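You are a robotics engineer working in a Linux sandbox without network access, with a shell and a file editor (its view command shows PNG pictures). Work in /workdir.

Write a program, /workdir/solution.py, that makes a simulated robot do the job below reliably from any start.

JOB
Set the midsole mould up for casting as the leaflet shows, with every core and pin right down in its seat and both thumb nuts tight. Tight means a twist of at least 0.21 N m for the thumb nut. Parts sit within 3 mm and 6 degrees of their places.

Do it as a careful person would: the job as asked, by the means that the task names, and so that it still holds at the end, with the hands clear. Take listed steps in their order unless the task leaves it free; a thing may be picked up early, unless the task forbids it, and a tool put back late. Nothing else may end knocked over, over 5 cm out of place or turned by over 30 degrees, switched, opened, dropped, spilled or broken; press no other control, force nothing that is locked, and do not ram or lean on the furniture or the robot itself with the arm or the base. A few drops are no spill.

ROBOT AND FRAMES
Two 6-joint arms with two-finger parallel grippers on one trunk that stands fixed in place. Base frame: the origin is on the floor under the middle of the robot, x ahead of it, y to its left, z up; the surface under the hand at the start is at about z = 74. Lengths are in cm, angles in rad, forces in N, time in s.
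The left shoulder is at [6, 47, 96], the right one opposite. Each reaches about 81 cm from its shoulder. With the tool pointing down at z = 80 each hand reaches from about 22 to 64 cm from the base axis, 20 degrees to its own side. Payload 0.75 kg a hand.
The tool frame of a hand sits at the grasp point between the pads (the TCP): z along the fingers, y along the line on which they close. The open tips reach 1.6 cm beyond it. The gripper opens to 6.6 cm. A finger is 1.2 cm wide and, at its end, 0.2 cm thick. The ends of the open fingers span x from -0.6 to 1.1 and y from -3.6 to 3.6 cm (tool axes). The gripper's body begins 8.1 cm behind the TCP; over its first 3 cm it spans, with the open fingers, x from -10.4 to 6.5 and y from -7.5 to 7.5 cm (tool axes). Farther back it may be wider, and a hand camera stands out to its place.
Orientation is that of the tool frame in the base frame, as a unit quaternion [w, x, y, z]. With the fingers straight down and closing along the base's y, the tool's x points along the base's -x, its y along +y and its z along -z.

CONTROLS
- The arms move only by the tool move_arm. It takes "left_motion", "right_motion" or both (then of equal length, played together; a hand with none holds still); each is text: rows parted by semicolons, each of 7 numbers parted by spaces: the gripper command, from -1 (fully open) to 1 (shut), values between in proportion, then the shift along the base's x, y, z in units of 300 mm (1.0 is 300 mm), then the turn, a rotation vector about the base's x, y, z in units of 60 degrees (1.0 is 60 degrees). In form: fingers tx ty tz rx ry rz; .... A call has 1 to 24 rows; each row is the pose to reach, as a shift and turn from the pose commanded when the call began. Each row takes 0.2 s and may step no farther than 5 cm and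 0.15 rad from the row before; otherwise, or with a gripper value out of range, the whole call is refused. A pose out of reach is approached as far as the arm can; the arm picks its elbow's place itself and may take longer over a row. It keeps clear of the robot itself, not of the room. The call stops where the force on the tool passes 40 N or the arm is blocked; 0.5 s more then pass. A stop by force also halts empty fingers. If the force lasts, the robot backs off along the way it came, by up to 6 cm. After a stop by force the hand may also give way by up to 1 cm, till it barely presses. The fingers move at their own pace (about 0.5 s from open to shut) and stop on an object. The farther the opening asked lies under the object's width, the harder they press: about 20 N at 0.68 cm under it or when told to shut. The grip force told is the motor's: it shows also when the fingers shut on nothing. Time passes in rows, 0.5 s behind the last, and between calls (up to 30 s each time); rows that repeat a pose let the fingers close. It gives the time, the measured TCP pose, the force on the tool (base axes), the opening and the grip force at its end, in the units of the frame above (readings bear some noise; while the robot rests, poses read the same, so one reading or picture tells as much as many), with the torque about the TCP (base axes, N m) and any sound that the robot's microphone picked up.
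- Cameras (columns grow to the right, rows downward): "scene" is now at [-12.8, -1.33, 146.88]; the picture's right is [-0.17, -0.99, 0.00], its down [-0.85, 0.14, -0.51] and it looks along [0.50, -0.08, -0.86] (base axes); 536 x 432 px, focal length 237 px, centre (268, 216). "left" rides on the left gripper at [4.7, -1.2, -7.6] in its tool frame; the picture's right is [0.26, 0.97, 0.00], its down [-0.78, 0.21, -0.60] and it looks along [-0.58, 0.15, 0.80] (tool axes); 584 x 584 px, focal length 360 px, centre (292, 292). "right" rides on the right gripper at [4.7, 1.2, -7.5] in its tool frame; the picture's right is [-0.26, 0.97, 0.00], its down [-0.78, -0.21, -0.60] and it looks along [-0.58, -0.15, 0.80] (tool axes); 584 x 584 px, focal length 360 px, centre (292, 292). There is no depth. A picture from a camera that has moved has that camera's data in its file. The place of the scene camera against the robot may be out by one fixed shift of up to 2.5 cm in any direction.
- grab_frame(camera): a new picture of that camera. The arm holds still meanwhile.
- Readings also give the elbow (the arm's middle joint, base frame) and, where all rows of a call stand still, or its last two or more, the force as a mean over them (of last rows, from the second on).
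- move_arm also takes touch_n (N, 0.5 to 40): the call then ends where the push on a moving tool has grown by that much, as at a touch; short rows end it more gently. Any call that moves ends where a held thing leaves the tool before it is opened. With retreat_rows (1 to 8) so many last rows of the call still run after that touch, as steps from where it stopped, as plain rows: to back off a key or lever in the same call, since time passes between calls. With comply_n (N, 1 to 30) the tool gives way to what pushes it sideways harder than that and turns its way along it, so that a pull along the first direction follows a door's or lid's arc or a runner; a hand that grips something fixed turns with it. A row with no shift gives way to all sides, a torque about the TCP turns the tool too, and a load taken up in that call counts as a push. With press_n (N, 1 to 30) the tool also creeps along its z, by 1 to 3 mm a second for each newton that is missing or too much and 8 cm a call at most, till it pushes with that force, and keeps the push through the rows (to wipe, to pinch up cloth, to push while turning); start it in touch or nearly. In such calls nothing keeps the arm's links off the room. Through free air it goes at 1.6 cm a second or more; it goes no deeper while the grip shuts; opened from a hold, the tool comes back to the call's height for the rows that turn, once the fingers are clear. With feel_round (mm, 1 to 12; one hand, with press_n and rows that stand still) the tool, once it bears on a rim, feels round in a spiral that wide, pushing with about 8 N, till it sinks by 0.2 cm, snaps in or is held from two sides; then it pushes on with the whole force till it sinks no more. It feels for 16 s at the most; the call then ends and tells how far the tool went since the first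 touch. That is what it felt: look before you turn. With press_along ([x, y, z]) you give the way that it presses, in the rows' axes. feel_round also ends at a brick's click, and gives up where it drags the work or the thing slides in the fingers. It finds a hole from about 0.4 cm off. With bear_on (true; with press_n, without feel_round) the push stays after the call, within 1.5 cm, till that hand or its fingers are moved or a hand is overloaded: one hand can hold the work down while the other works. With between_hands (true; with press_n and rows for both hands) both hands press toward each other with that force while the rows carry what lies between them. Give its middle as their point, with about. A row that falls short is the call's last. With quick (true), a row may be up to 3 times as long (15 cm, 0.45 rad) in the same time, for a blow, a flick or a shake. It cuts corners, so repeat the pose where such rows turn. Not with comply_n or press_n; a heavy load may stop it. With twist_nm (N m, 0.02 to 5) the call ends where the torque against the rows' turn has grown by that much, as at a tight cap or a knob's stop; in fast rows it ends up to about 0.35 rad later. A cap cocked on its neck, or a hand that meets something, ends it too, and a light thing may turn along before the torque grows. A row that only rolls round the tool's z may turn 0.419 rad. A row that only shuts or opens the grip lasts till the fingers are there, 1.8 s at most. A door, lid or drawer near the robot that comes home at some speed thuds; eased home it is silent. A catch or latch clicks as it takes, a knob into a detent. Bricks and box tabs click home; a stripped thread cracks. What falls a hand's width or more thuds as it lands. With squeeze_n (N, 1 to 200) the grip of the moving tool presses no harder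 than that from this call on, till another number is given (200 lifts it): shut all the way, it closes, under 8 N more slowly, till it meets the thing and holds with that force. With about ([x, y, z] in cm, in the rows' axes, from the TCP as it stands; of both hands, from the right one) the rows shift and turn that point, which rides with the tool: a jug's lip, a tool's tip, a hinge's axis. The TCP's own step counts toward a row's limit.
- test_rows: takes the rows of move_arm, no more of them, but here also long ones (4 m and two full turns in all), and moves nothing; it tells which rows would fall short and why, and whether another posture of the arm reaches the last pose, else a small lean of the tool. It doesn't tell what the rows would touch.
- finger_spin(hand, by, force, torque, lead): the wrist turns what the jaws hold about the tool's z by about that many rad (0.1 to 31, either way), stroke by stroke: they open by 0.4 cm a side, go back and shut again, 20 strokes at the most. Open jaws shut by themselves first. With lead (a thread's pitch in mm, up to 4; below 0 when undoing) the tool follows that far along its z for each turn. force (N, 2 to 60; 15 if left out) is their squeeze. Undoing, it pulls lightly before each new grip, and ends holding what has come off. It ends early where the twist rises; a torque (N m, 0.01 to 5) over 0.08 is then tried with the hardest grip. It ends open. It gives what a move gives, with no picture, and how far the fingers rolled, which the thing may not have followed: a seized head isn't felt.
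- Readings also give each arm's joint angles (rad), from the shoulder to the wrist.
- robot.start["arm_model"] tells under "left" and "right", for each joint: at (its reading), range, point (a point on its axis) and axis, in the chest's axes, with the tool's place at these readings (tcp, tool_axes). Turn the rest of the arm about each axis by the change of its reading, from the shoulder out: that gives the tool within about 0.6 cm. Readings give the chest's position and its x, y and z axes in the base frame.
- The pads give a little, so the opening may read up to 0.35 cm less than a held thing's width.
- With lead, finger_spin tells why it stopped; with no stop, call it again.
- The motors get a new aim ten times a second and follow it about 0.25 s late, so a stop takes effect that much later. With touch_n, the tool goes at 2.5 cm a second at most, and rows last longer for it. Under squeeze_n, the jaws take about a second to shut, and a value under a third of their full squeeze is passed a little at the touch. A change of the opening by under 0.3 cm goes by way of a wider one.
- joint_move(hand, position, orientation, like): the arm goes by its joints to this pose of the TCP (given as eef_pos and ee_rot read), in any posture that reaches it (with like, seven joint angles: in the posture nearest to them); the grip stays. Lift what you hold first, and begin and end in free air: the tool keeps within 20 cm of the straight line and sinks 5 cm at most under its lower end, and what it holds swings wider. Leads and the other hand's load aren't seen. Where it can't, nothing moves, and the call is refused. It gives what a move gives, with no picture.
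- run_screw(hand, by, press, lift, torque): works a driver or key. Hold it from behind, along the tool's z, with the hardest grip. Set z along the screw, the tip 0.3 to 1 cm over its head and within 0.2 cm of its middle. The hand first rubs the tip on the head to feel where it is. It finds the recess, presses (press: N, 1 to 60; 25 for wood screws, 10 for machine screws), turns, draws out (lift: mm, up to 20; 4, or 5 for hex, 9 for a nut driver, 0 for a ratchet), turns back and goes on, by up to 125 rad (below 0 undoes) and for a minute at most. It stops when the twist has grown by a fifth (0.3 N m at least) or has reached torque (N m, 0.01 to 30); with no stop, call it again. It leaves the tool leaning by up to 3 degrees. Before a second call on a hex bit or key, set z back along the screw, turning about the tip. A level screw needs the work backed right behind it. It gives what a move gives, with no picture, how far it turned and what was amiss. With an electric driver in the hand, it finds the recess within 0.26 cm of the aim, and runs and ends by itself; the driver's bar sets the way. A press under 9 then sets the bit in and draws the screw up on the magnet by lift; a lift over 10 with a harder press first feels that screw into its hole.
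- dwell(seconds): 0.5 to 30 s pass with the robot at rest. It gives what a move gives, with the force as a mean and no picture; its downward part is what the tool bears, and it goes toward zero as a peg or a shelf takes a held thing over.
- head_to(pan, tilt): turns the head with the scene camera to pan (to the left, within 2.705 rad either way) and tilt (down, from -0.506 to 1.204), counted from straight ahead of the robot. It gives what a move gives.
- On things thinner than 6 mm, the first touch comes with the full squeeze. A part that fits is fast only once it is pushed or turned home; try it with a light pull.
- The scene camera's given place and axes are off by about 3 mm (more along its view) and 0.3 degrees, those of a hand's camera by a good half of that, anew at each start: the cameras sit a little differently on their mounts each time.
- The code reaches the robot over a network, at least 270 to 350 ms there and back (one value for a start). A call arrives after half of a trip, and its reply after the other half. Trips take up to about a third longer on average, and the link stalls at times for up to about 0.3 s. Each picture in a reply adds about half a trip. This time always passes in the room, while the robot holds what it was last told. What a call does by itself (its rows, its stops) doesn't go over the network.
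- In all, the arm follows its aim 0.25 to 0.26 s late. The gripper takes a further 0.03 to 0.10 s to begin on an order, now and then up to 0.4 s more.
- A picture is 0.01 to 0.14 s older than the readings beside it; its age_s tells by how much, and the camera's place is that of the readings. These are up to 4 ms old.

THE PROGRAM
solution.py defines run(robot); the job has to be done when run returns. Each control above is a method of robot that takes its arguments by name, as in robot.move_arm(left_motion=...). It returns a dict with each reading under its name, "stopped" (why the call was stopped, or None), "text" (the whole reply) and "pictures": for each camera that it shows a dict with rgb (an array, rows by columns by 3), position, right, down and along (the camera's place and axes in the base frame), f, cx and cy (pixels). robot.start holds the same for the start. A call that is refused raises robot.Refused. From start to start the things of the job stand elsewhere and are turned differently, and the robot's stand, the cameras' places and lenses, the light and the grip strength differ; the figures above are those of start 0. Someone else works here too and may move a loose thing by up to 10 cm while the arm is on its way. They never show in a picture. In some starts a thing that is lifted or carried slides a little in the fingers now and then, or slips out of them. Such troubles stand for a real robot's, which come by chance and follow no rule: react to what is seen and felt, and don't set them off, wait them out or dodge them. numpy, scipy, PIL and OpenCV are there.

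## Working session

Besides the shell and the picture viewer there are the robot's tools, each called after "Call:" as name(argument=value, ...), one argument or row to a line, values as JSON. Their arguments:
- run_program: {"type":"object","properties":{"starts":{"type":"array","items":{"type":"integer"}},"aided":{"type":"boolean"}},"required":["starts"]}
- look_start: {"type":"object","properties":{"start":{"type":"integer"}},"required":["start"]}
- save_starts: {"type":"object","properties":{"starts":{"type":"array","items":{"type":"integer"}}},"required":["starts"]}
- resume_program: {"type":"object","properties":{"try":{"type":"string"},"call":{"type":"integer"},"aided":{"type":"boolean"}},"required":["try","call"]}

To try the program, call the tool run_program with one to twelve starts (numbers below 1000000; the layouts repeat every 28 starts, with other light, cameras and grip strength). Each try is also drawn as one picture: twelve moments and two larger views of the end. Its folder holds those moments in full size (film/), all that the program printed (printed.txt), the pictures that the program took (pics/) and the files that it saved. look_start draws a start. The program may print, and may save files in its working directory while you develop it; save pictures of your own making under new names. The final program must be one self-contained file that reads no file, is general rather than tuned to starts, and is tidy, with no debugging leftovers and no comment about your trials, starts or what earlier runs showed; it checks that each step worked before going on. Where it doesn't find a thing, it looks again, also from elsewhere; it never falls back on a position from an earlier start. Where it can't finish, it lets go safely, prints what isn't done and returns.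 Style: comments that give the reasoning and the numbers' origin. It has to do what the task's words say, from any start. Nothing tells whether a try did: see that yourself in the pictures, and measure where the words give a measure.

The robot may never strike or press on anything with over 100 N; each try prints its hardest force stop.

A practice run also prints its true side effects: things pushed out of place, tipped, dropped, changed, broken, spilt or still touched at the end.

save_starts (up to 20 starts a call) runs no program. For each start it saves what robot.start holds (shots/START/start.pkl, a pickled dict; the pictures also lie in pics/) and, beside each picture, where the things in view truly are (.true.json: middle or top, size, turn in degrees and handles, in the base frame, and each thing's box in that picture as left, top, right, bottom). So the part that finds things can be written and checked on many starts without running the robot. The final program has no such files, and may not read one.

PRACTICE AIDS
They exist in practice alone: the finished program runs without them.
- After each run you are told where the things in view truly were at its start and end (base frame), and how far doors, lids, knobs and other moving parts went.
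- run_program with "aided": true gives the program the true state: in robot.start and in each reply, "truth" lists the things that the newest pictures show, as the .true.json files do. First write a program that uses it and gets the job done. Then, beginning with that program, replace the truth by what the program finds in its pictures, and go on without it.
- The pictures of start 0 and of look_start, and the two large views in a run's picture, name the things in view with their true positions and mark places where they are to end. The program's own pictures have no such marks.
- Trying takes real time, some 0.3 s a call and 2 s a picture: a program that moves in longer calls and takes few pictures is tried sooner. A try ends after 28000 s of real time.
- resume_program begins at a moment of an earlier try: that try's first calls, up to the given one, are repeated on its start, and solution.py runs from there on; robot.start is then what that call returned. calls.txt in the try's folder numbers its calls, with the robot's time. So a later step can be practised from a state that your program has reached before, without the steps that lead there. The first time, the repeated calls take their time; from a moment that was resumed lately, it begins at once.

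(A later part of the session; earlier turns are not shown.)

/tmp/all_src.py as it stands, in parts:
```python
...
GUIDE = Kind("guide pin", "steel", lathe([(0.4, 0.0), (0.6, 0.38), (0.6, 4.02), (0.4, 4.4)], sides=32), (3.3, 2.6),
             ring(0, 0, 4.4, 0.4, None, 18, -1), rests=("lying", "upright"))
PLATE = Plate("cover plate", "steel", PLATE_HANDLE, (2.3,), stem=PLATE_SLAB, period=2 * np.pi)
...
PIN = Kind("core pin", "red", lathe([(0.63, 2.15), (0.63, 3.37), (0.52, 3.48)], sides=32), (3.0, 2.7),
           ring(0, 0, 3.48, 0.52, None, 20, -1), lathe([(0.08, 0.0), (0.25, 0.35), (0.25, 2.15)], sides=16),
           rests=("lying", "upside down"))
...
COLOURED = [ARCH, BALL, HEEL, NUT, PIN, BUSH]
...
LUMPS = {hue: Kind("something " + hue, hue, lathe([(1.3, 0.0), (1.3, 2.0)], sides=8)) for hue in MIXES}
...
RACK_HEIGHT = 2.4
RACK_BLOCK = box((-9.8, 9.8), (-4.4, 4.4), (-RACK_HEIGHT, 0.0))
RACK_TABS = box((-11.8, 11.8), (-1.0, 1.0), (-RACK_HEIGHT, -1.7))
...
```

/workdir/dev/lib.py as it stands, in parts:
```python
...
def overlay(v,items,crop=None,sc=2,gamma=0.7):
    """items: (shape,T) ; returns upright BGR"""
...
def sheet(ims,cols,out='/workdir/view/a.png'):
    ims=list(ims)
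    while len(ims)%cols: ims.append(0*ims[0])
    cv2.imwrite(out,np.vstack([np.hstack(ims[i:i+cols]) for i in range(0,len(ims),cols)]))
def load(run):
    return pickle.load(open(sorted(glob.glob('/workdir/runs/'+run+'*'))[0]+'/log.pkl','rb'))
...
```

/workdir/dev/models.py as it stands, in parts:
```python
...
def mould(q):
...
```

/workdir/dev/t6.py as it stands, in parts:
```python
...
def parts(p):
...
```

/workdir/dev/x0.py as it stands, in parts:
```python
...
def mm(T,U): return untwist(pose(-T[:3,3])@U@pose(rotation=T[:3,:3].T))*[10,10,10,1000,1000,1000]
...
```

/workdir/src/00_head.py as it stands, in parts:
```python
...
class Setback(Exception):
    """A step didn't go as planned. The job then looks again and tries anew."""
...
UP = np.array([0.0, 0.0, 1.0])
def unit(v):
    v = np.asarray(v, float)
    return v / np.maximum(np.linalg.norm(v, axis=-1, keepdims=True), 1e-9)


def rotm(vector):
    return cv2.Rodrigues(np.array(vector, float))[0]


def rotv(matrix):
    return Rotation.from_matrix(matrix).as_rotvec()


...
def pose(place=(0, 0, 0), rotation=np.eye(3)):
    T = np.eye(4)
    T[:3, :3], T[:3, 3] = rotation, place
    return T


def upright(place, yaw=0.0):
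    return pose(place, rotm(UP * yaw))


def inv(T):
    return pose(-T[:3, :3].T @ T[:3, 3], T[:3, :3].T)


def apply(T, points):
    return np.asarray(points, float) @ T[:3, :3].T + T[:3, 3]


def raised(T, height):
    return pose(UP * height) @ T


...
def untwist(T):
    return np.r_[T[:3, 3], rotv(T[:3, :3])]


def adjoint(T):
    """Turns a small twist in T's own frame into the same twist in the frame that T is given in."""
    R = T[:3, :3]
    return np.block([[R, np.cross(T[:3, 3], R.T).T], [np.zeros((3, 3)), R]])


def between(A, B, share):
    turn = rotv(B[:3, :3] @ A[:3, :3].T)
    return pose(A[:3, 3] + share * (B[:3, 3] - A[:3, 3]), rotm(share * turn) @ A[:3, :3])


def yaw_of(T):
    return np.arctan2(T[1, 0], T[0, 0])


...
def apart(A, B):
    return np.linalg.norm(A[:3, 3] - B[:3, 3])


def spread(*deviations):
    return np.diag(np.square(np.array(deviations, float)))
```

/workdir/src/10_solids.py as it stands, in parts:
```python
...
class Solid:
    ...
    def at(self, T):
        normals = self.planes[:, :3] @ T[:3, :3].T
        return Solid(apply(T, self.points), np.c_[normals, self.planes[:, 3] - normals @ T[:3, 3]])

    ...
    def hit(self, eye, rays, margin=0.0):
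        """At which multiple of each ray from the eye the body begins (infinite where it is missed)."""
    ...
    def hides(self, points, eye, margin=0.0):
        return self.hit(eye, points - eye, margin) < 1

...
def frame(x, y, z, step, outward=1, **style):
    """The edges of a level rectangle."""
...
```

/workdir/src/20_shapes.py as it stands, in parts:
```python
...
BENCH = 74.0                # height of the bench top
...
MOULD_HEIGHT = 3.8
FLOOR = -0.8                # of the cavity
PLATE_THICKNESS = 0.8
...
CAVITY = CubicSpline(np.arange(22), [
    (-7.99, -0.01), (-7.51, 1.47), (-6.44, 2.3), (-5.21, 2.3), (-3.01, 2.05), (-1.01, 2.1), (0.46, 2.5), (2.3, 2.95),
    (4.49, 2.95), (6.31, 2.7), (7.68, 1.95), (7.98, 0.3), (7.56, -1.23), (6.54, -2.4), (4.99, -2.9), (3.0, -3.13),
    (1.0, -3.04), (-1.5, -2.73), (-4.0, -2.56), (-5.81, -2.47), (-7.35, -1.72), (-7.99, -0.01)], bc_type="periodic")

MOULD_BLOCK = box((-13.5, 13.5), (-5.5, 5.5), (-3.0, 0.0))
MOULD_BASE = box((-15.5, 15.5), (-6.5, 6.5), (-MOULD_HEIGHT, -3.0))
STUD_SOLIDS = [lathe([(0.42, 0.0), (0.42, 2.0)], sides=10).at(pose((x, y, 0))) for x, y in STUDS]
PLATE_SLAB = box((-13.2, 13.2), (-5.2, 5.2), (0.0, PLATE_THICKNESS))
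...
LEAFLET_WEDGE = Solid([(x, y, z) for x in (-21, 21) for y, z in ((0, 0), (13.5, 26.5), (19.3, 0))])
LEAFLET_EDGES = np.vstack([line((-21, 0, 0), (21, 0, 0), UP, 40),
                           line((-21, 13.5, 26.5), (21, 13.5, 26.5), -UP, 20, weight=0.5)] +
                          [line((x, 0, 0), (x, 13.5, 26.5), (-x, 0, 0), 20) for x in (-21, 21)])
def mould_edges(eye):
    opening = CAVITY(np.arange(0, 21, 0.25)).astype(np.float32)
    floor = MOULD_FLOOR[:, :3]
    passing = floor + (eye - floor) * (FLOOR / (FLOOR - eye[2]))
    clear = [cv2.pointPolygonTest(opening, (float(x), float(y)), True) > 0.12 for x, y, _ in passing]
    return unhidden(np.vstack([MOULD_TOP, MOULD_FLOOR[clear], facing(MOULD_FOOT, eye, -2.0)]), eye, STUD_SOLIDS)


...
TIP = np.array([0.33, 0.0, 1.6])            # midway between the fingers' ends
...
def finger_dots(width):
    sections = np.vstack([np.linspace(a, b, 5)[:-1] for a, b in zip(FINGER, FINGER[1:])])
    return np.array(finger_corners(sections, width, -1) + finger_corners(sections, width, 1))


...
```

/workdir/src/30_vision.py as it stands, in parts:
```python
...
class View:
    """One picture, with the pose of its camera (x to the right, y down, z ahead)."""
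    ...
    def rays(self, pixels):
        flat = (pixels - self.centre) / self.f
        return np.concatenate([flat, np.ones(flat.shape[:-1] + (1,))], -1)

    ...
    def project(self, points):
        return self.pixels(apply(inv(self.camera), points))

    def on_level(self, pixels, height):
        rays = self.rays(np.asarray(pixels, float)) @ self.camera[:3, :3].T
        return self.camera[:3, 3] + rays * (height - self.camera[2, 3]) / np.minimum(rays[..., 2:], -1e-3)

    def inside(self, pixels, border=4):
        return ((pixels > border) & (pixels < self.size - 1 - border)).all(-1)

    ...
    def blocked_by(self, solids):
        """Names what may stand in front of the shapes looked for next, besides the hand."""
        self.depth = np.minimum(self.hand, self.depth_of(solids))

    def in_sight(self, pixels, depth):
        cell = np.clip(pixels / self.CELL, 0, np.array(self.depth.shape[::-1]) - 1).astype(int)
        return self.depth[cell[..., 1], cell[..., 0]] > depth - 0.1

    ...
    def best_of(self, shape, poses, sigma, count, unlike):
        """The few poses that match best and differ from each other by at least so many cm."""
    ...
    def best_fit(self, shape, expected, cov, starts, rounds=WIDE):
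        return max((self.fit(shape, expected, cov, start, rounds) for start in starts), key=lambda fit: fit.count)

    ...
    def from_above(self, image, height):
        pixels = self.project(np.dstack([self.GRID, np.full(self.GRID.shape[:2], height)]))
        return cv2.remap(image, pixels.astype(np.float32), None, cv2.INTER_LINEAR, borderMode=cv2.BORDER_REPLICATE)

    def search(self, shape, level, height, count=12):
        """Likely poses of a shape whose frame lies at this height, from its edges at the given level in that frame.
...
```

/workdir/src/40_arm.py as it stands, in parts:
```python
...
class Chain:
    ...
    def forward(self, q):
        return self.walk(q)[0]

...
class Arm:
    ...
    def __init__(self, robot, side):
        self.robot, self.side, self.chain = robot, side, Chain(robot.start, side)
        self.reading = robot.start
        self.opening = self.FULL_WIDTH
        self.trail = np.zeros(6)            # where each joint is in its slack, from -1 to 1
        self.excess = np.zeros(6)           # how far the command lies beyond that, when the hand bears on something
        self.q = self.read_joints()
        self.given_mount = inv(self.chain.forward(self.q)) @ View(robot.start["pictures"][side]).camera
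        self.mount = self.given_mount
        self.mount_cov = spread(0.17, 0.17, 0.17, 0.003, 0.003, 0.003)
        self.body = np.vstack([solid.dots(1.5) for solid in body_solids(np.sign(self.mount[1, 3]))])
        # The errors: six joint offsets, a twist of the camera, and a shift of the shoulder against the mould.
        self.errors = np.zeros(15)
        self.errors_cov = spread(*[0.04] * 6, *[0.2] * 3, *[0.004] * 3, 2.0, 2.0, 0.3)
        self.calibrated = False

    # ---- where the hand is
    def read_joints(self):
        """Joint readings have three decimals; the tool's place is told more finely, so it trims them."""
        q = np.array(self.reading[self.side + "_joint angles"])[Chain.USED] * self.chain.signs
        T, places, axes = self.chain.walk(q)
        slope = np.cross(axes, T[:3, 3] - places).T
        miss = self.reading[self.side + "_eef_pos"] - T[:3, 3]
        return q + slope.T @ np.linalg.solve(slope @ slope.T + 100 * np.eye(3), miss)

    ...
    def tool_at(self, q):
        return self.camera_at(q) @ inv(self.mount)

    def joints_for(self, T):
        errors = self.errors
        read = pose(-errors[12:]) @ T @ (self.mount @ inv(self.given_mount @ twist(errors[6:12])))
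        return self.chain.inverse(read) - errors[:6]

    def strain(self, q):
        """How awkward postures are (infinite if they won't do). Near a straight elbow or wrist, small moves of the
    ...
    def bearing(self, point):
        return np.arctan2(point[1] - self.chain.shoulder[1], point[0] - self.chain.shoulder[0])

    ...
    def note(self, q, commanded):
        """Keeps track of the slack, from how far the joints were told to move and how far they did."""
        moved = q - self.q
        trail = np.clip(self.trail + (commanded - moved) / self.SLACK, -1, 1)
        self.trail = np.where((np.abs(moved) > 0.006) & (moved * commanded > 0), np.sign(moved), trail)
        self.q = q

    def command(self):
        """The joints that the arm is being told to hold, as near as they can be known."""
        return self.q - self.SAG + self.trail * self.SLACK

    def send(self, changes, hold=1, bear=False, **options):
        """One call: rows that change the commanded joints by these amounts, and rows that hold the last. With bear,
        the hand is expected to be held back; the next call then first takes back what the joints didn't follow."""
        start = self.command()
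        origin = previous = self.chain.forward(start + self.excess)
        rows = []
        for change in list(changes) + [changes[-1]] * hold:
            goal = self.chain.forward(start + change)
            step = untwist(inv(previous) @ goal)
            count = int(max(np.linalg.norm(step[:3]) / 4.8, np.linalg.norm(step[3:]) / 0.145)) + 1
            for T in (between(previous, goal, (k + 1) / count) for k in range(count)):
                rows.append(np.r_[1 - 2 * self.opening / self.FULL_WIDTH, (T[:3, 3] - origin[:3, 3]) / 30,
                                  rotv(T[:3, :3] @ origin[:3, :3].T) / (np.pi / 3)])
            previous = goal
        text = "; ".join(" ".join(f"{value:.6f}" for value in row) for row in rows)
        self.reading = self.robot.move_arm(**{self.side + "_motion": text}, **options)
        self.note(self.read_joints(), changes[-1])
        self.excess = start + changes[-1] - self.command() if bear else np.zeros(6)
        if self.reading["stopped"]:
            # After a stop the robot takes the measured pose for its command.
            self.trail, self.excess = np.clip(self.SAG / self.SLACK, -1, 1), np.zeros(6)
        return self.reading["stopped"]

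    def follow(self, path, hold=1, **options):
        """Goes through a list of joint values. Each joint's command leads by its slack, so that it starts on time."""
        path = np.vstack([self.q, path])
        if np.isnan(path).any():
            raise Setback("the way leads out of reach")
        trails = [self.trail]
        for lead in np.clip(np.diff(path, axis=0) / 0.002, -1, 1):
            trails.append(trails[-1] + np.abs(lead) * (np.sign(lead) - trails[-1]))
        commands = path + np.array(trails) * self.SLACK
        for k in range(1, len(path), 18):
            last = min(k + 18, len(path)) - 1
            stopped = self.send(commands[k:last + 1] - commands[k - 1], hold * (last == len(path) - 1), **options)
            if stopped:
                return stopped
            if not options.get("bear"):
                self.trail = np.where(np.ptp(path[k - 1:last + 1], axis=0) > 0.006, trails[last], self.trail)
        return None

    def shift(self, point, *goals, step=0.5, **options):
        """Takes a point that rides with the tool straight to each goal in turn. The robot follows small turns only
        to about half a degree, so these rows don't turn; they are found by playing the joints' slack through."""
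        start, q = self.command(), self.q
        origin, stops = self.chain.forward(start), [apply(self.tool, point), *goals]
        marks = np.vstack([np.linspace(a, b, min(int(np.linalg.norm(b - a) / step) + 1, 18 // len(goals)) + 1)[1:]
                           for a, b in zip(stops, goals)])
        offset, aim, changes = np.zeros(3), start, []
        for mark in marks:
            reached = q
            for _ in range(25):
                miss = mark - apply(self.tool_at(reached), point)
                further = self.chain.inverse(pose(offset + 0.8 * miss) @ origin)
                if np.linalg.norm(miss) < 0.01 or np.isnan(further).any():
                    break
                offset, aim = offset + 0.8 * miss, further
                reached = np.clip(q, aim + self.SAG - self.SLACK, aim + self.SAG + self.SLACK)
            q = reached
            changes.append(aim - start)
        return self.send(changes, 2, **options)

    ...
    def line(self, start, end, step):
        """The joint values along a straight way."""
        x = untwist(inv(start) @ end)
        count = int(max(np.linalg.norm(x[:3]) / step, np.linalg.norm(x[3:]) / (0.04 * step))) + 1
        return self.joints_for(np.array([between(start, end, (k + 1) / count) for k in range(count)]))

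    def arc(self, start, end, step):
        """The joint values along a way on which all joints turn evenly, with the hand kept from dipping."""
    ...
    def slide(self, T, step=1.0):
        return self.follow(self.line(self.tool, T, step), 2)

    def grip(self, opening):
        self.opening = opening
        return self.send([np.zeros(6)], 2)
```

```bash
cd /workdir; python3 - <<'E'
def cut(f,a,b,new):
    s=open(f).read(); i=s.index(a); j=s.index(b,i) if b else len(s); open(f,'w').write(s[:i]+new+s[j:])
cut('src/40_arm.py','    def send(self','    def shift(self','''    def send(self, changes, hold=1, bear=False, **options):
        """Changes the commanded joints by each of these amounts in turn, and holds the last for some rows. With bear,
        the hand is expected to be held back; the next move then first takes back what the joints didn't follow."""
        start = self.command()
        poses = [self.chain.forward(start + self.excess)]
        for change in list(changes) + [changes[-1]] * hold:
            previous, goal = poses[-1], self.chain.forward(start + change)
            step = untwist(inv(previous) @ goal)
            count = int(max(np.linalg.norm(step[:3]) / 4.8, np.linalg.norm(step[3:]) / 0.145)) + 1
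            poses += [between(previous, goal, (k + 1) / count) for k in range(count)]
        for k in range(1, len(poses), 24):
            origin = poses[k - 1]
            rows = [np.r_[1 - 2 * self.opening / self.FULL_WIDTH, (T[:3, 3] - origin[:3, 3]) / 30,
                          rotv(T[:3, :3] @ origin[:3, :3].T) / (np.pi / 3)] for T in poses[k:k + 24]]
            text = "; ".join(" ".join(f"{value:.6f}" for value in row) for row in rows)
            self.reading = self.robot.move_arm(**{self.side + "_motion": text}, **options)
            if self.reading["stopped"]:
                break
        self.note(self.read_joints(), changes[-1])
        self.excess = start + changes[-1] - self.command() if bear else np.zeros(6)
        if self.reading["stopped"]:
            # After a stop the robot takes the measured pose for its command.
            self.trail, self.excess = np.clip(self.SAG / self.SLACK, -1, 1), np.zeros(6)
            if "twist_nm" not in options:
                raise Setback(self.reading["stopped"])

    def follow(self, path, hold=1, **options):
        """Goes through a list of joint values. Each joint's command leads by its slack, so that it starts on time."""
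        path = np.vstack([self.q, path])
        if np.isnan(path).any():
            raise Setback("the way leads out of reach")
        trails = [self.trail]
        for lead in np.clip(np.diff(path, axis=0) / 0.002, -1, 1):
            trails.append(trails[-1] + np.abs(lead) * (np.sign(lead) - trails[-1]))
        commands = path + np.array(trails) * self.SLACK
        self.send(commands[1:] - commands[0], hold, **options)
        if not self.reading["stopped"]:
            trail = np.where(np.ptp(path, axis=0) > 0.006, trails[-1], self.trail)
            self.excess += (self.trail - trail) * self.SLACK * options.get("bear", False)
            self.trail = trail

''')
s=open('src/40_arm.py').read()
s=s.replace("        return self.send(changes, 2, **options)","        self.send(changes, 2, **options)").replace("        return self.follow(self.line(self.tool, T, step), 2)","        self.follow(self.line(self.tool, T, step), 2)").replace("        return self.send([np.zeros(6)], 2)","        self.send([np.zeros(6)], 2)")
s=s.replace("        self.calibrated = False\n","        self.calibrated = self.parked = False\n        self.load = self.held = None        # the part in the fingers, and its pose in the tool's frame\n")
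open('src/40_arm.py','w').write(s)
E
cat > src/50_bench.py <<'E'


# ---------------------------------------------------------------- what is where

class Part:
    def __init__(self, kind, T):
        self.kind, self.T = kind, T
        self.loose = True           # neither in a hand nor in its seat
        self.yaw_doubt = 0.3
        self.failures = 0

    @property
    def middle(self):
        return apply(self.T, self.kind.body.middle)

    @property
    def hulls(self):
        return [hull.at(self.T) for hull in self.kind.hulls]

    @property
    def vague(self):
        return self.kind is LUMPS[self.kind.hue]


def resting(T, centre, shift, height, lean, yaw):
    """A covariance for a shape at T from doubts along and about the bench's axes through a centre."""
    A = adjoint(inv(T) @ pose(centre))
    return A @ spread(shift, shift, height, lean, lean, yaw) @ A.T


def scattered(T, reach, step, yaws=(0.0,)):
    offsets = np.arange(-reach, reach + 1e-6, step)
    return [pose((x, y, 0)) @ pose(T[:3, 3], rotm(UP * yaw) @ T[:3, :3]) for x in offsets for y in offsets for yaw in yaws]


def levelled(T, height):
    return upright((*T[:2, 3], height), yaw_of(T))


class Bench:
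    """All that is known of the things on the bench."""

    def __init__(self):
        self.mould = self.rack = self.leaflet = self.top = None
        self.parts = []

    def fixtures(self):
        return ([solid.at(self.mould) for solid in [MOULD_BLOCK, MOULD_BASE] + STUD_SOLIDS] +
                [RACK_BLOCK.at(self.rack), RACK_TABS.at(self.rack), LEAFLET_WEDGE.at(self.leaflet)])

    def solids(self, without=None):
        return self.fixtures() + [hull for part in self.parts if part is not without for hull in part.hulls]

    def surfaces(self, without=None):
        """The bodies that are wide enough for a part to lie on."""
        return [solid for solid in self.solids(without) if 8 < solid.radius < 20]

    def over(self, point, T, solid):
        return solid.gap(np.r_[apply(inv(T), point)[:2], solid.middle[2]]) < 0

    def level_under(self, point, without=None):
        tops = [(solid.points[:, 2].max(), solid) for solid in self.surfaces(without)]
        level = max([BENCH] + [top for top, solid in tops if solid.gap(np.r_[point[:2], top - 0.1]) < 0])
        x, y, _ = apply(inv(self.mould), point)
        if level < self.mould[2, 3] + 0.1 and cv2.pointPolygonTest(CAVITY_OUTLINE, (x, y), False) > 0:
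            return self.mould[2, 3] + FLOOR
        return level

    def bears(self, points):
        """Whether the bench's top lies under all these points."""
        cells = np.round((np.atleast_2d(points)[:, :2] - View.GRID[0, 0]) / 0.4).astype(int)
        return (cells >= 0).all() and (cells < self.top.shape[::-1]).all() and self.top[cells[:, 1], cells[:, 0]].all()

    # ---- from the head's camera

    @staticmethod
    def locate(view, shape, level, height, taken=()):
        """The best place for a large flat thing, other than those taken; None if nothing is like it."""
        fits = []
        for T in view.search(shape, level, height):
            for start in (T, T @ upright((0, 0, 0), np.pi)):
                if all(apart(start, other) > 9 for other in taken):
                    fits.append(view.fit(shape, start, spread(1, 1, 0.3, 0.005, 0.005, 0.06), rounds=((3, 0.8),) * 3))
        best = max(fits, key=lambda fit: fit.count, default=None)
        return levelled(best.T, height) if best is not None and best.share > 0.4 else None

    def lay_out(self, view):
        """Finds the mould, the rack, the leaflet and the bench's outline; tells whether the first two were there."""
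        self.mould = self.locate(view, mould_edges, 0, BENCH + MOULD_HEIGHT)
        if self.mould is None:
            return False
        self.rack = self.locate(view, rack_edges, 0, BENCH + RACK_HEIGHT, [self.mould])
        if self.rack is None:
            return False
        # The leaflet faces the robot from behind the mould. Unseen, it is taken to stand as near as it could.
        behind = upright((self.mould[0, 3] + 8, self.mould[1, 3], BENCH), -np.pi / 2)
        poses = [T for T in scattered(behind, 24, 1.0, np.arange(-0.4, 0.41, 0.05)) if T[0, 3] >= behind[0, 3] - 1]
        fits = [view.fit(lambda eye: LEAFLET_EDGES, T, spread(1, 1, 0.5, 0.02, 0.005, 0.05), rounds=View.NARROW)
                for T in view.best_of(lambda eye: LEAFLET_EDGES, poses, 1.5, 5, 3.0)]
        best = max(fits, key=lambda fit: fit.count)
        self.leaflet = levelled(best.T, BENCH) if best.share > 0.5 else behind
        # The bench is the piece of its colour round the mould, with the holes filled that the things make in it.
        green = view.from_above(view.hue("bench").astype(np.uint8), BENCH)
        _, pieces = cv2.connectedComponents(cv2.morphologyEx(green, cv2.MORPH_OPEN, np.ones((5, 5))))
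        near = pieces[(np.linalg.norm(View.GRID - self.mould[:2, 3], axis=-1) < 25) & (pieces > 0)]
        piece = (pieces == np.bincount(near, minlength=1).argmax()).astype(np.uint8)
        top = cv2.fillConvexPoly(np.zeros_like(piece), cv2.convexHull(cv2.findNonZero(piece)), 1)
        self.top = cv2.erode(top, np.ones((11, 11))) > 0
        return True

    def find_plate(self, view):
        T = self.locate(view, PLATE.edges, PLATE_THICKNESS, BENCH, [self.mould, self.rack])
        if T is not None:
            self.parts = [part for part in self.parts if part.kind is not PLATE] + [Part(PLATE, T)]

    # ---- small parts

    def shows(self, view, part):
        """Whether a picture would show the part in the open."""
        points = part.middle + 0.4 * np.array([(0, 0, 1), (1, 0, 1), (-1, 0, 1), (0, 1, 1), (0, -1, 1)])
        pixels, depth = view.project(points), apply(inv(view.camera), points)[:, 2]
        view.depth = view.hand
        return (view.inside(pixels, 25) & view.in_sight(pixels, depth) & (depth > 5)).all() and not any(
            solid.hides(points, view.camera[:3, 3], 0.3).any()
            for solid in self.solids(part) if solid.gap(points).min() > 0.3)

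    def ground(self, view, pixel):
        """The point that a patch of colour stands for, and the level under it; None for the leaflet's pictures and
        for what lies off the bench."""
        eye, end = view.camera[:3, 3], view.on_level(pixel, BENCH)
        share = min([1.0] + [solid.hit(eye, end - eye) for solid in self.surfaces()])
        board = LEAFLET_WEDGE.at(self.leaflet).hit(eye, end - eye, 0.5)
        if board < share and (1 - board) * (eye[2] - BENCH) > 2.8:
            return None
        level = self.level_under(eye + (share + 0.002) * (end - eye))
        point = view.on_level(pixel, level + 0.9)
        return (point, level) if self.bears(point) else None

    def notice(self, view):
        """Drops the loose parts that a picture shows to be gone, and adds those that have turned up."""
        eye = view.camera[:3, 3]
        for hue in ("red", "brass", "blue", "green"):
            patches = view.patches(view.hue(hue))

            def belongs(pixel, part):
                """The head's camera may be 2 cm off, that of a hand a few mm."""
                distance = np.linalg.norm(part.middle - eye)
                ray = unit(view.camera[:3, :3] @ view.rays(pixel))
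                leeway = 0.02 * distance + (1.5 if part.vague else 0.0)
                return np.linalg.norm(np.cross(ray, part.middle - eye)) < part.kind.body.radius * 0.8 + leeway

            for part in [part for part in self.parts if part.kind.hue == hue and part.loose]:
                near = np.linalg.norm(part.middle - eye) < 40
                if near and self.shows(view, part) and not any(belongs(pixel, part) for pixel, _ in patches):
                    self.parts.remove(part)
            for pixel, area in sorted(patches, key=lambda patch: -patch[1]):
                owners = [part for part in self.parts if part.kind.hue == hue and belongs(pixel, part)]
                ground = self.ground(view, pixel) if all(part.vague for part in owners) else None
                if ground is None:
                    continue
                point, level = ground
                distance = np.linalg.norm(point - eye)
                if not 0.5 < area * (apply(inv(view.camera), point)[2] / view.f) ** 2 < 20:
                    continue
                for owner in owners:
                    self.parts.remove(owner)
                lump = Part(LUMPS[hue], upright((*point[:2], level)))
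                lump.failures = max([0] + [owner.failures for owner in owners])
                part = self.identify(view, hue, pixel, level) if distance < 40 and self.shows(view, lump) else None
                if part is not None or level < BENCH + 1:
                    self.parts.append(part or lump)

    def likeness(self, view, kind, fit, mask):
        """From 0 to 1: how well a fit's edges lie, and how well it covers the patch of its colour."""
        cover = view.cover([solid.at(fit.T) for solid in ([kind.body] if kind is PIN else kind.solids)])
        near = cv2.dilate(cover.astype(np.uint8), np.ones((25, 25))) > 0
        return (fit.share + (cover & mask).sum() / ((cover | mask & near).sum() + 1)) / 2

    def identify(self, view, hue, pixel, level):
        """The part that a patch of colour is, trying each kind in its usual way of lying first."""
        view.blocked_by([solid for solid in self.solids() if solid.radius > 8])
        best, most = None, 0.62
        for way in range(3):
            for kind in [kind for kind in COLOURED + [GUIDE] if kind.hue == hue and way < len(kind.rests)]:
                rest = kind.rests[way]
                middle = apply(rest, kind.body.middle)
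                centre = view.on_level(pixel, level + middle[2])
                span = 2 * np.pi if abs(rest[2, 2]) < 0.5 else kind.period or 0.1
                for yaw in np.arange(0, span - 0.01, np.pi / 8):
                    T = upright(centre, yaw) @ pose(-middle) @ rest
                    fit = view.fit(kind.edges, T, resting(T, centre, 0.5, 0.04, 0.005, 0.3), rounds=View.WIDE[1:])
                    likeness = self.likeness(view, kind, fit, view.hue(hue)) - 0.03 * way
                    if likeness > most:
                        best, most = Part(kind, fit.T), likeness
            if most > 0.8:
                break
        return best

    def measure(self, view, part, reach=1.2):
        """Fits a loose part anew, up to reach from where it was. Tells whether it was there."""
        kind, T = part.kind, part.T
        view.blocked_by(self.solids(part))
        starts = [T] + view.best_of(kind.edges, scattered(T, reach, reach / 8), 2.0, 3, 0.4)
        fit = view.best_fit(kind.edges, T, resting(T, part.middle, reach / 2, 0.04, 0.005, part.yaw_doubt), starts)
        if fit.share < 0.5:
            return False
        part.T = fit.T
        part.yaw_doubt = np.sqrt(fit.T[2, :3] @ fit.cov[3:, 3:] @ fit.T[2, :3] + 0.02 ** 2)
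        return True
E
cat > src/60_plan.py <<'E'


# ---------------------------------------------------------------- choosing how to hold and where to look from

SPARE = 1.1                 # how much wider than a part the fingers open


def tool_axes(tilt, azimuth=0.0):
    """Fingers down, leaning by tilt toward the azimuth; the camera is on the side away from it."""
    return rotm(UP * azimuth) @ rotm((0, -tilt, 0)) @ np.diag([-1.0, 1.0, -1.0])


def hand_dots(arm, opening):
    """Points on the fingers and on the rest of the hand, in the tool's frame."""
    return finger_dots(opening), arm.body


def clearance(T, dots, solids, level=-np.inf):
    """The least gap between the hand at T and some solids. The fingers aren't tested against what stays under the
    level; the body, whose shape is known less well, counts as 0.5 cm larger."""
    fingers, body = (apply(T, points) for points in dots)
    least = 5.0
    for solid in solids:
        top = solid.points[:, 2].max()
        for points, larger in ((body, 0.5), (fingers, 0.0))[:1 + (top > level + 0.1)]:
            points = points[points[:, 2] < top + least + larger]
            if len(points):
                least = min(least, solid.gap(points).min() - larger)
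    return min(least, body[:, 2].min() - BENCH - 0.5)


class Grips:
    """The ways to hold a kind of part: tool poses in its frame, with the width between the pads and a cost."""

    def __init__(self, kind):
        closings = {0: [0], 1: [0, np.pi / 2], 2: [np.pi / 2, -np.pi / 2]}[round(kind.period / np.pi)]
        ways = [(closing, rank, tilt, depth) for closing in closings for rank in range(len(kind.holds))
                for tilt in np.arange(-36, 36) * np.pi / 36 for depth in (0.8, 0.5, 0.25, 0.0)]
        self.poses = np.array([pose((*kind.body.middle[:2], kind.holds[rank]), tool_axes(tilt, closing)) @
                               pose(UP * depth - TIP) for closing, rank, tilt, depth in ways])
        self.widths = np.array([kind.length if closing else kind.width for closing, _, _, _ in ways])
        self.costs = np.array([0.6 * (closing != 0) + 0.4 * rank + 2 * (0.8 - depth) ** 2
                               for closing, rank, _, depth in ways])


class Site:
    """A pose of a part, as a place where one arm takes it or leaves it. Each grip can be used in every turn that
    leaves the part looking the same."""

    def __init__(self, bench, arm, part, T, grips, rise=3.5, wanted=None):
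        kind = part.kind
        self.arm, self.T, self.grips, self.turns, self.known = arm, T, grips, kind.turns, {}
        self.solids = bench.solids(part)
        self.level = bench.level_under(apply(T, kind.body.middle), part)
        if kind is PLATE:
            self.solids, self.level = self.solids + [PLATE_SLAB.at(T)], T[2, 3] + PLATE_THICKNESS
        self.tools = T @ kind.turns @ grips.poses[:, None]
        upward, height = self.tools[..., 2, :3], self.tools[..., 2, 3]
        floor = (height + upward @ TIP - 0.49 * np.abs(upward[..., 0]) - self.level -
                 (grips.widths[:, None] / 2 + 0.9) * np.abs(upward[..., 1]))
        likely = (floor > 0.28) & (upward[..., 2] < -0.45)
        if wanted is not None:
            likely &= wanted[:, None]
        tools = self.tools[likely]
        # Tilted a little with the camera low, the hand sees a part's foot and the hole under it.
        tilt = -np.arcsin(tools[:, 2, 0])
        self.costs = np.full(floor.shape, np.inf)
        self.costs[likely] = (arm.strain(arm.joints_for(tools)) + 0.2 * arm.strain(arm.joints_for(raised(tools, rise))) +
                              np.where(tilt > 0.25, 2.0, 4.0) * (tilt - 0.25) ** 2 +
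                              8 * np.maximum(0.55 - floor[likely], 0) ** 2)
        self.bounds = self.costs.min(1)
        # The cavity is wide enough for the fingers, so its walls don't count.
        if abs(self.level - bench.mould[2, 3] - FLOOR) < 0.01:
            self.level -= FLOOR

    def best(self, grip):
        """The cost of a grip in its best turn, and that turn."""
        if grip not in self.known:
            dots, best = hand_dots(self.arm, self.grips.widths[grip] + SPARE), (np.inf, None)
            for turn in np.argsort(self.costs[grip]):
                if self.costs[grip, turn] >= best[0]:
                    break
                gap = clearance(self.tools[grip, turn], dots, self.solids, self.level)
                cost = self.costs[grip, turn] + 6 * max(0.9 - gap, 0) ** 2
                if gap > 0.1 and cost < best[0]:
                    best = cost, self.turns[turn]
            self.known[grip] = best
        return self.known[grip]


class Move:
    """The cheapest way for one arm to take a part from one site to another, if there is one below a limit."""

    def __init__(self, part, source, target, limit=np.inf):
        self.part, self.arm, self.cost, self.final = part, source.arm, np.inf, True
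        grips = source.grips
        bounds = grips.costs + source.bounds + target.bounds
        for grip in np.argsort(bounds):
            if bounds[grip] >= min(self.cost, limit):
                break
            (leave, leave_turn) = target.best(grip)
            if leave < np.inf and grips.costs[grip] + leave + source.best(grip)[0] < min(self.cost, limit):
                take, take_turn = source.best(grip)
                self.cost = grips.costs[grip] + leave + take
                self.grip, self.width = grips.poses[grip], grips.widths[grip]
                self.take_turn, self.leave_turn, self.goal = take_turn, leave_turn, target.T @ leave_turn


def free_spots(bench, part, near):
    """Poses in which a part could lie on the open bench, spot by spot outward from a point."""
    kind, solids = part.kind, bench.solids(part)
    for spot in sorted(scattered(upright((*near, BENCH)), 21, 3.0), key=lambda T: np.linalg.norm(T[:2, 3] - near)):
        poses = []
        for rest in kind.rests:
            span = 2 * np.pi if abs(rest[2, 2]) < 0.5 else kind.period or 0.1
            for yaw in np.arange(0, span - 0.01, np.pi / 6):
                T = spot @ upright((0, 0, 0), yaw_of(bench.mould) + yaw) @ rest
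                dots = apply(T, kind.dots)
                if bench.bears(dots) and min(solid.gap(dots).min() for solid in solids) > (1.8 if kind is PLATE else 3):
                    poses.append(T)
        if poses:
            yield poses


def plan_move(bench, arms, parts, goal, rise):
    """The next move toward a goal for one of some like parts: straight there if that is handy enough, else to a spot
    on the bench where either hand can take it in another way."""
    grips = Grips(parts[0].kind)
    best, least, ends = None, np.inf, []
    for part in parts:
        sources = [Site(bench, arm, part, part.T, grips) for arm in arms]
        targets = [Site(bench, arm, part, goal, grips, rise) for arm in arms]
        ends += [(part, source, target) for source in sources for target in targets
                 if source.bounds.min() + target.bounds.min() < np.inf]
        for source, target in zip(sources, targets):
            move = Move(part, source, target, least - 2 * part.failures)
            if move.cost < np.inf:
                best, least = move, move.cost + 2 * part.failures
    for part, source, target in sorted(ends, key=lambda end: end[1].bounds.min() + end[2].bounds.min()):
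        # Setting a part down and taking it again is only worth it where it spares much awkwardness.
        extra = 4 + 2 * part.failures
        # Each arm works most easily about 27 cm ahead of its shoulder and as far inward.
        near = np.mean([site.arm.chain.shoulder[:2] * (1, 0.43) + (27, 0) for site in (source, target)], axis=0)
        for count, poses in zip(range(10), free_spots(bench, part, near)):
            if source.bounds.min() + target.bounds.min() + extra >= least or (count >= 3 and least < np.inf):
                break
            for T in poses:
                first = Move(part, source, Site(bench, source.arm, part, T, grips, wanted=source.bounds < np.inf),
                             least - extra - target.bounds.min())
                if first.cost < np.inf:
                    second = Move(part, Site(bench, target.arm, part, T, grips, wanted=target.bounds < np.inf), target,
                                  least - extra - first.cost)
                    if second.cost < np.inf:
                        best, least, first.final = first, first.cost + second.cost + extra, False
    return best


def viewpoint(bench, arm, point, distance, slant=0.8, side=0.0):
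    """A cost and a tool pose from which the hand's camera sees a point. The line of sight should lean by slant from
    the vertical and be turned by side from the arm's own bearing."""
    solids, dots, choices = bench.solids(), hand_dots(arm, arm.FULL_WIDTH), []
    for tilt in np.arange(-0.2, 0.9, 0.15):
        for turn in np.arange(-1.5, 1.6, 0.25):
            for lower in (0.0, 0.25):
                for further in (1.0, 1.25, 1.6):
                    axes = tool_axes(tilt, arm.bearing(point) + turn)
                    sight = axes @ rotm((0, lower, 0)) @ arm.mount[:3, 2]
                    choices.append((pose(point - further * distance * sight - axes @ arm.mount[:3, 3], axes),
                                    6 * (np.arccos(-sight[2]) - slant) ** 2 + 2 * (turn - side) ** 2 + lower +
                                    3 * (further - 1)))
    poses, costs = (np.array(column) for column in zip(*choices))
    costs += arm.strain(arm.joints_for(poses))
    blocks = [solid for solid in solids if solid.gap(point) > 0.8]
    for k in np.argsort(costs)[:np.isfinite(costs).sum()]:
        eye = apply(poses[k], arm.mount[:3, 3])
        if (apply(poses[k], TIP)[2] > BENCH + 4 and not any(solid.hides(point, eye, 0.6) for solid in blocks) and
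                clearance(poses[k], dots, solids) > (1.8 if arm.calibrated else 4.5)):
            return costs[k], poses[k]
    return np.inf, None


def plan_way(bench, arm, goal):
    """Joint values up, across and down to a tool pose. The way is as low as is safe, so that a part that slips
    doesn't fall far."""
    here, solids = arm.tool, bench.solids(arm.load)
    fingers, body = hand_dots(arm, max(arm.width, arm.opening))
    if arm.load is not None:
        fingers = np.vstack([fingers, apply(arm.held, arm.load.kind.dots)])
    step = 3.0 if arm.load is None else 2.2

    def lifted(T, height):
        for rise in np.arange(height - T[2, 3], 0.2, -1.0):
            if arm.joints_for(raised(T, rise))[2] > 0.45:
                return raised(T, rise)
        return T

    for height in min(here[2, 3], goal[2, 3]) + np.arange(0, 24, 1.5):
        start, end = lifted(here, height), lifted(goal, height)
        across = arm.arc(start, end, step)
        if np.isnan(across).any():
            break
        poses = [start] + [arm.tool_at(q) for q in across]
        if all(apply(T, fingers)[:, 2].min() > BENCH + 2.5 and clearance(T, (fingers, body), solids) > 1.4
               for T in poses):
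            # The arm follows 0.25 s late; a row's wait at each corner keeps it from cutting them.
            up = [] if start is here else [arm.line(here, start, 1.5), arm.joints_for(start)]
            down = [] if end is goal else [across[-1], arm.line(end, goal, 1.5)]
            return np.vstack(up + [across] + down)
    raise Setback("no free way")
E
python3 - <<'E'
def sub(f,old,new):
    s=open(f).read(); assert old in s,(f,old); open(f,'w').write(s.replace(old,new))
sub('/workdir/src/20_shapes.py','''bc_type="periodic")
''','''bc_type="periodic")
CAVITY_OUTLINE = CAVITY(np.arange(0, 21, 0.25)).astype(np.float32)
''')
sub('/workdir/src/20_shapes.py','''    opening = CAVITY(np.arange(0, 21, 0.25)).astype(np.float32)
''','')
sub('/workdir/src/20_shapes.py','pointPolygonTest(opening,','pointPolygonTest(CAVITY_OUTLINE,')
E
cat > dev/s1.py <<'E'
exec(open('/workdir/dev/lib.py').read())
import time
ims=[]
for r in ('004_start0/pics/003','007_start0/pics/005','007_start11/pics/005','007_start4/pics/005'):
    p=json.load(open(f'/workdir/runs/{r}_scene.json')); p['rgb']=cv2.imread(f'/workdir/runs/{r}_scene.png')[...,::-1]
    v=View(p); B=Bench(); t=time.time(); ok=B.lay_out(v); print(r,ok,time.time()-t)
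    if not ok: continue
    B.find_plate(v); B.notice(v); print(time.time()-t)
    for n,T in [('mould',B.mould),('rack',B.rack),('leaflet',B.leaflet)]+[(q.kind.name,q.T) for q in B.parts]: print('  ',n,T[:3,3].round(1),round(np.degrees(yaw_of(T))))
    im=overlay(v,[(mould_edges,B.mould),(rack_edges,B.rack),(lambda e:LEAFLET_EDGES,B.leaflet)]+[(PLATE.edges,q.T) for q in B.parts if q.kind is PLATE],sc=2)[::-1,::-1].copy()
    c=cv2.findContours(B.top.astype(np.uint8),0,2)[0][0][:,0]
    cv2.polylines(im,[(v.project(np.c_[View.GRID[c[:,1],c[:,0]],np.full(len(c),74)])*2).astype(int)],True,(0,255,255))
    ims.append(im[150:600,100:950])
sheet(ims,2)
E
python3 dev/s1.py
```

```text
004_start0/pics/003 True 4.1083784103393555
5.119290113449097
   mould [48.2 -6.1 77.8] -90
   rack [75.  53.8 76.4] -163
   leaflet [63.4 -9.6 74. ] -84
   cover plate [33.8  1.6 74. ] -92
   something red [ 53.4 -36.8  74. ] 0
   something red [ 53.2 -28.6  74. ] 0
   something brass [42.  21.8 74. ] 0
   something brass [54.4 18.4 74. ] 0
   something brass [ 32.8 -33.4  74. ] 0
   something brass [ 40.8 -30.6  74. ] 0
   something blue [ 32.1 -16.6  74. ] 0
   something green [ 29.7 -25.3  74. ] 0
007_start0/pics/005 True 4.599231004714966
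5.6059346199035645
   mould [48.3 -6.  77.8] -90
   rack [49.9  4.9 76.4] 0
   leaflet [63.4 -9.6 74. ] -84
   cover plate [33.9  1.6 74. ] -92
   something red [ 53.3 -36.8  74. ] 0
   something red [ 53.3 -28.8  74. ] 0
   something brass [42.  21.9 74. ] 0
   something brass [54.5 18.3 74. ] 0
   something brass [ 32.9 -33.5  74. ] 0
   something brass [ 40.9 -30.7  74. ] 0
   something blue [ 32.1 -16.6  74. ] 0
   something green [ 29.6 -25.2  74. ] 0
007_start11/pics/005 True 4.252626180648804
5.241662979125977
   mould [58.9 -5.9 77.8] -90
   rack [ 59.6 -35.4  76.4] -90
   leaflet [73.5 -6.1 74. ] -91
   cover plate [44.8 -1.8 74. ] -92
   something brass [26.1 29.4 74. ] 0
   something brass [26.3 23.8 74. ] 0
   something brass [51.5 26.5 74. ] 0
   something brass [56.  18.5 74. ] 0
   something brass [ 47.9 -44.3  74. ] 0
   something brass [ 41.8 -34.8  74. ] 0
   something blue [ 46.8 -20.4  74. ] 0
   something green [ 48.5 -34.2  74. ] 0
007_start4/pics/005 True 3.7810494899749756
4.775665760040283
   mould [48.5 -6.2 77.8] -90
   rack [ 49.  -39.5  76.4] 90
   leaflet [ 59.8 -13.2  74. ] -93
   cover plate [33.2  9.2 74. ] 85
   something red [ 53.  -28.7  74. ] 0
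   something brass [46.6 16.5 74. ] 0
   something brass [60.3 17.  74. ] 0
   something brass [ 41.  -41.9  74. ] 0
   something blue [ 38.  -23.7  74. ] 0
   something green [ 30.1 -26.7  74. ] 0
```

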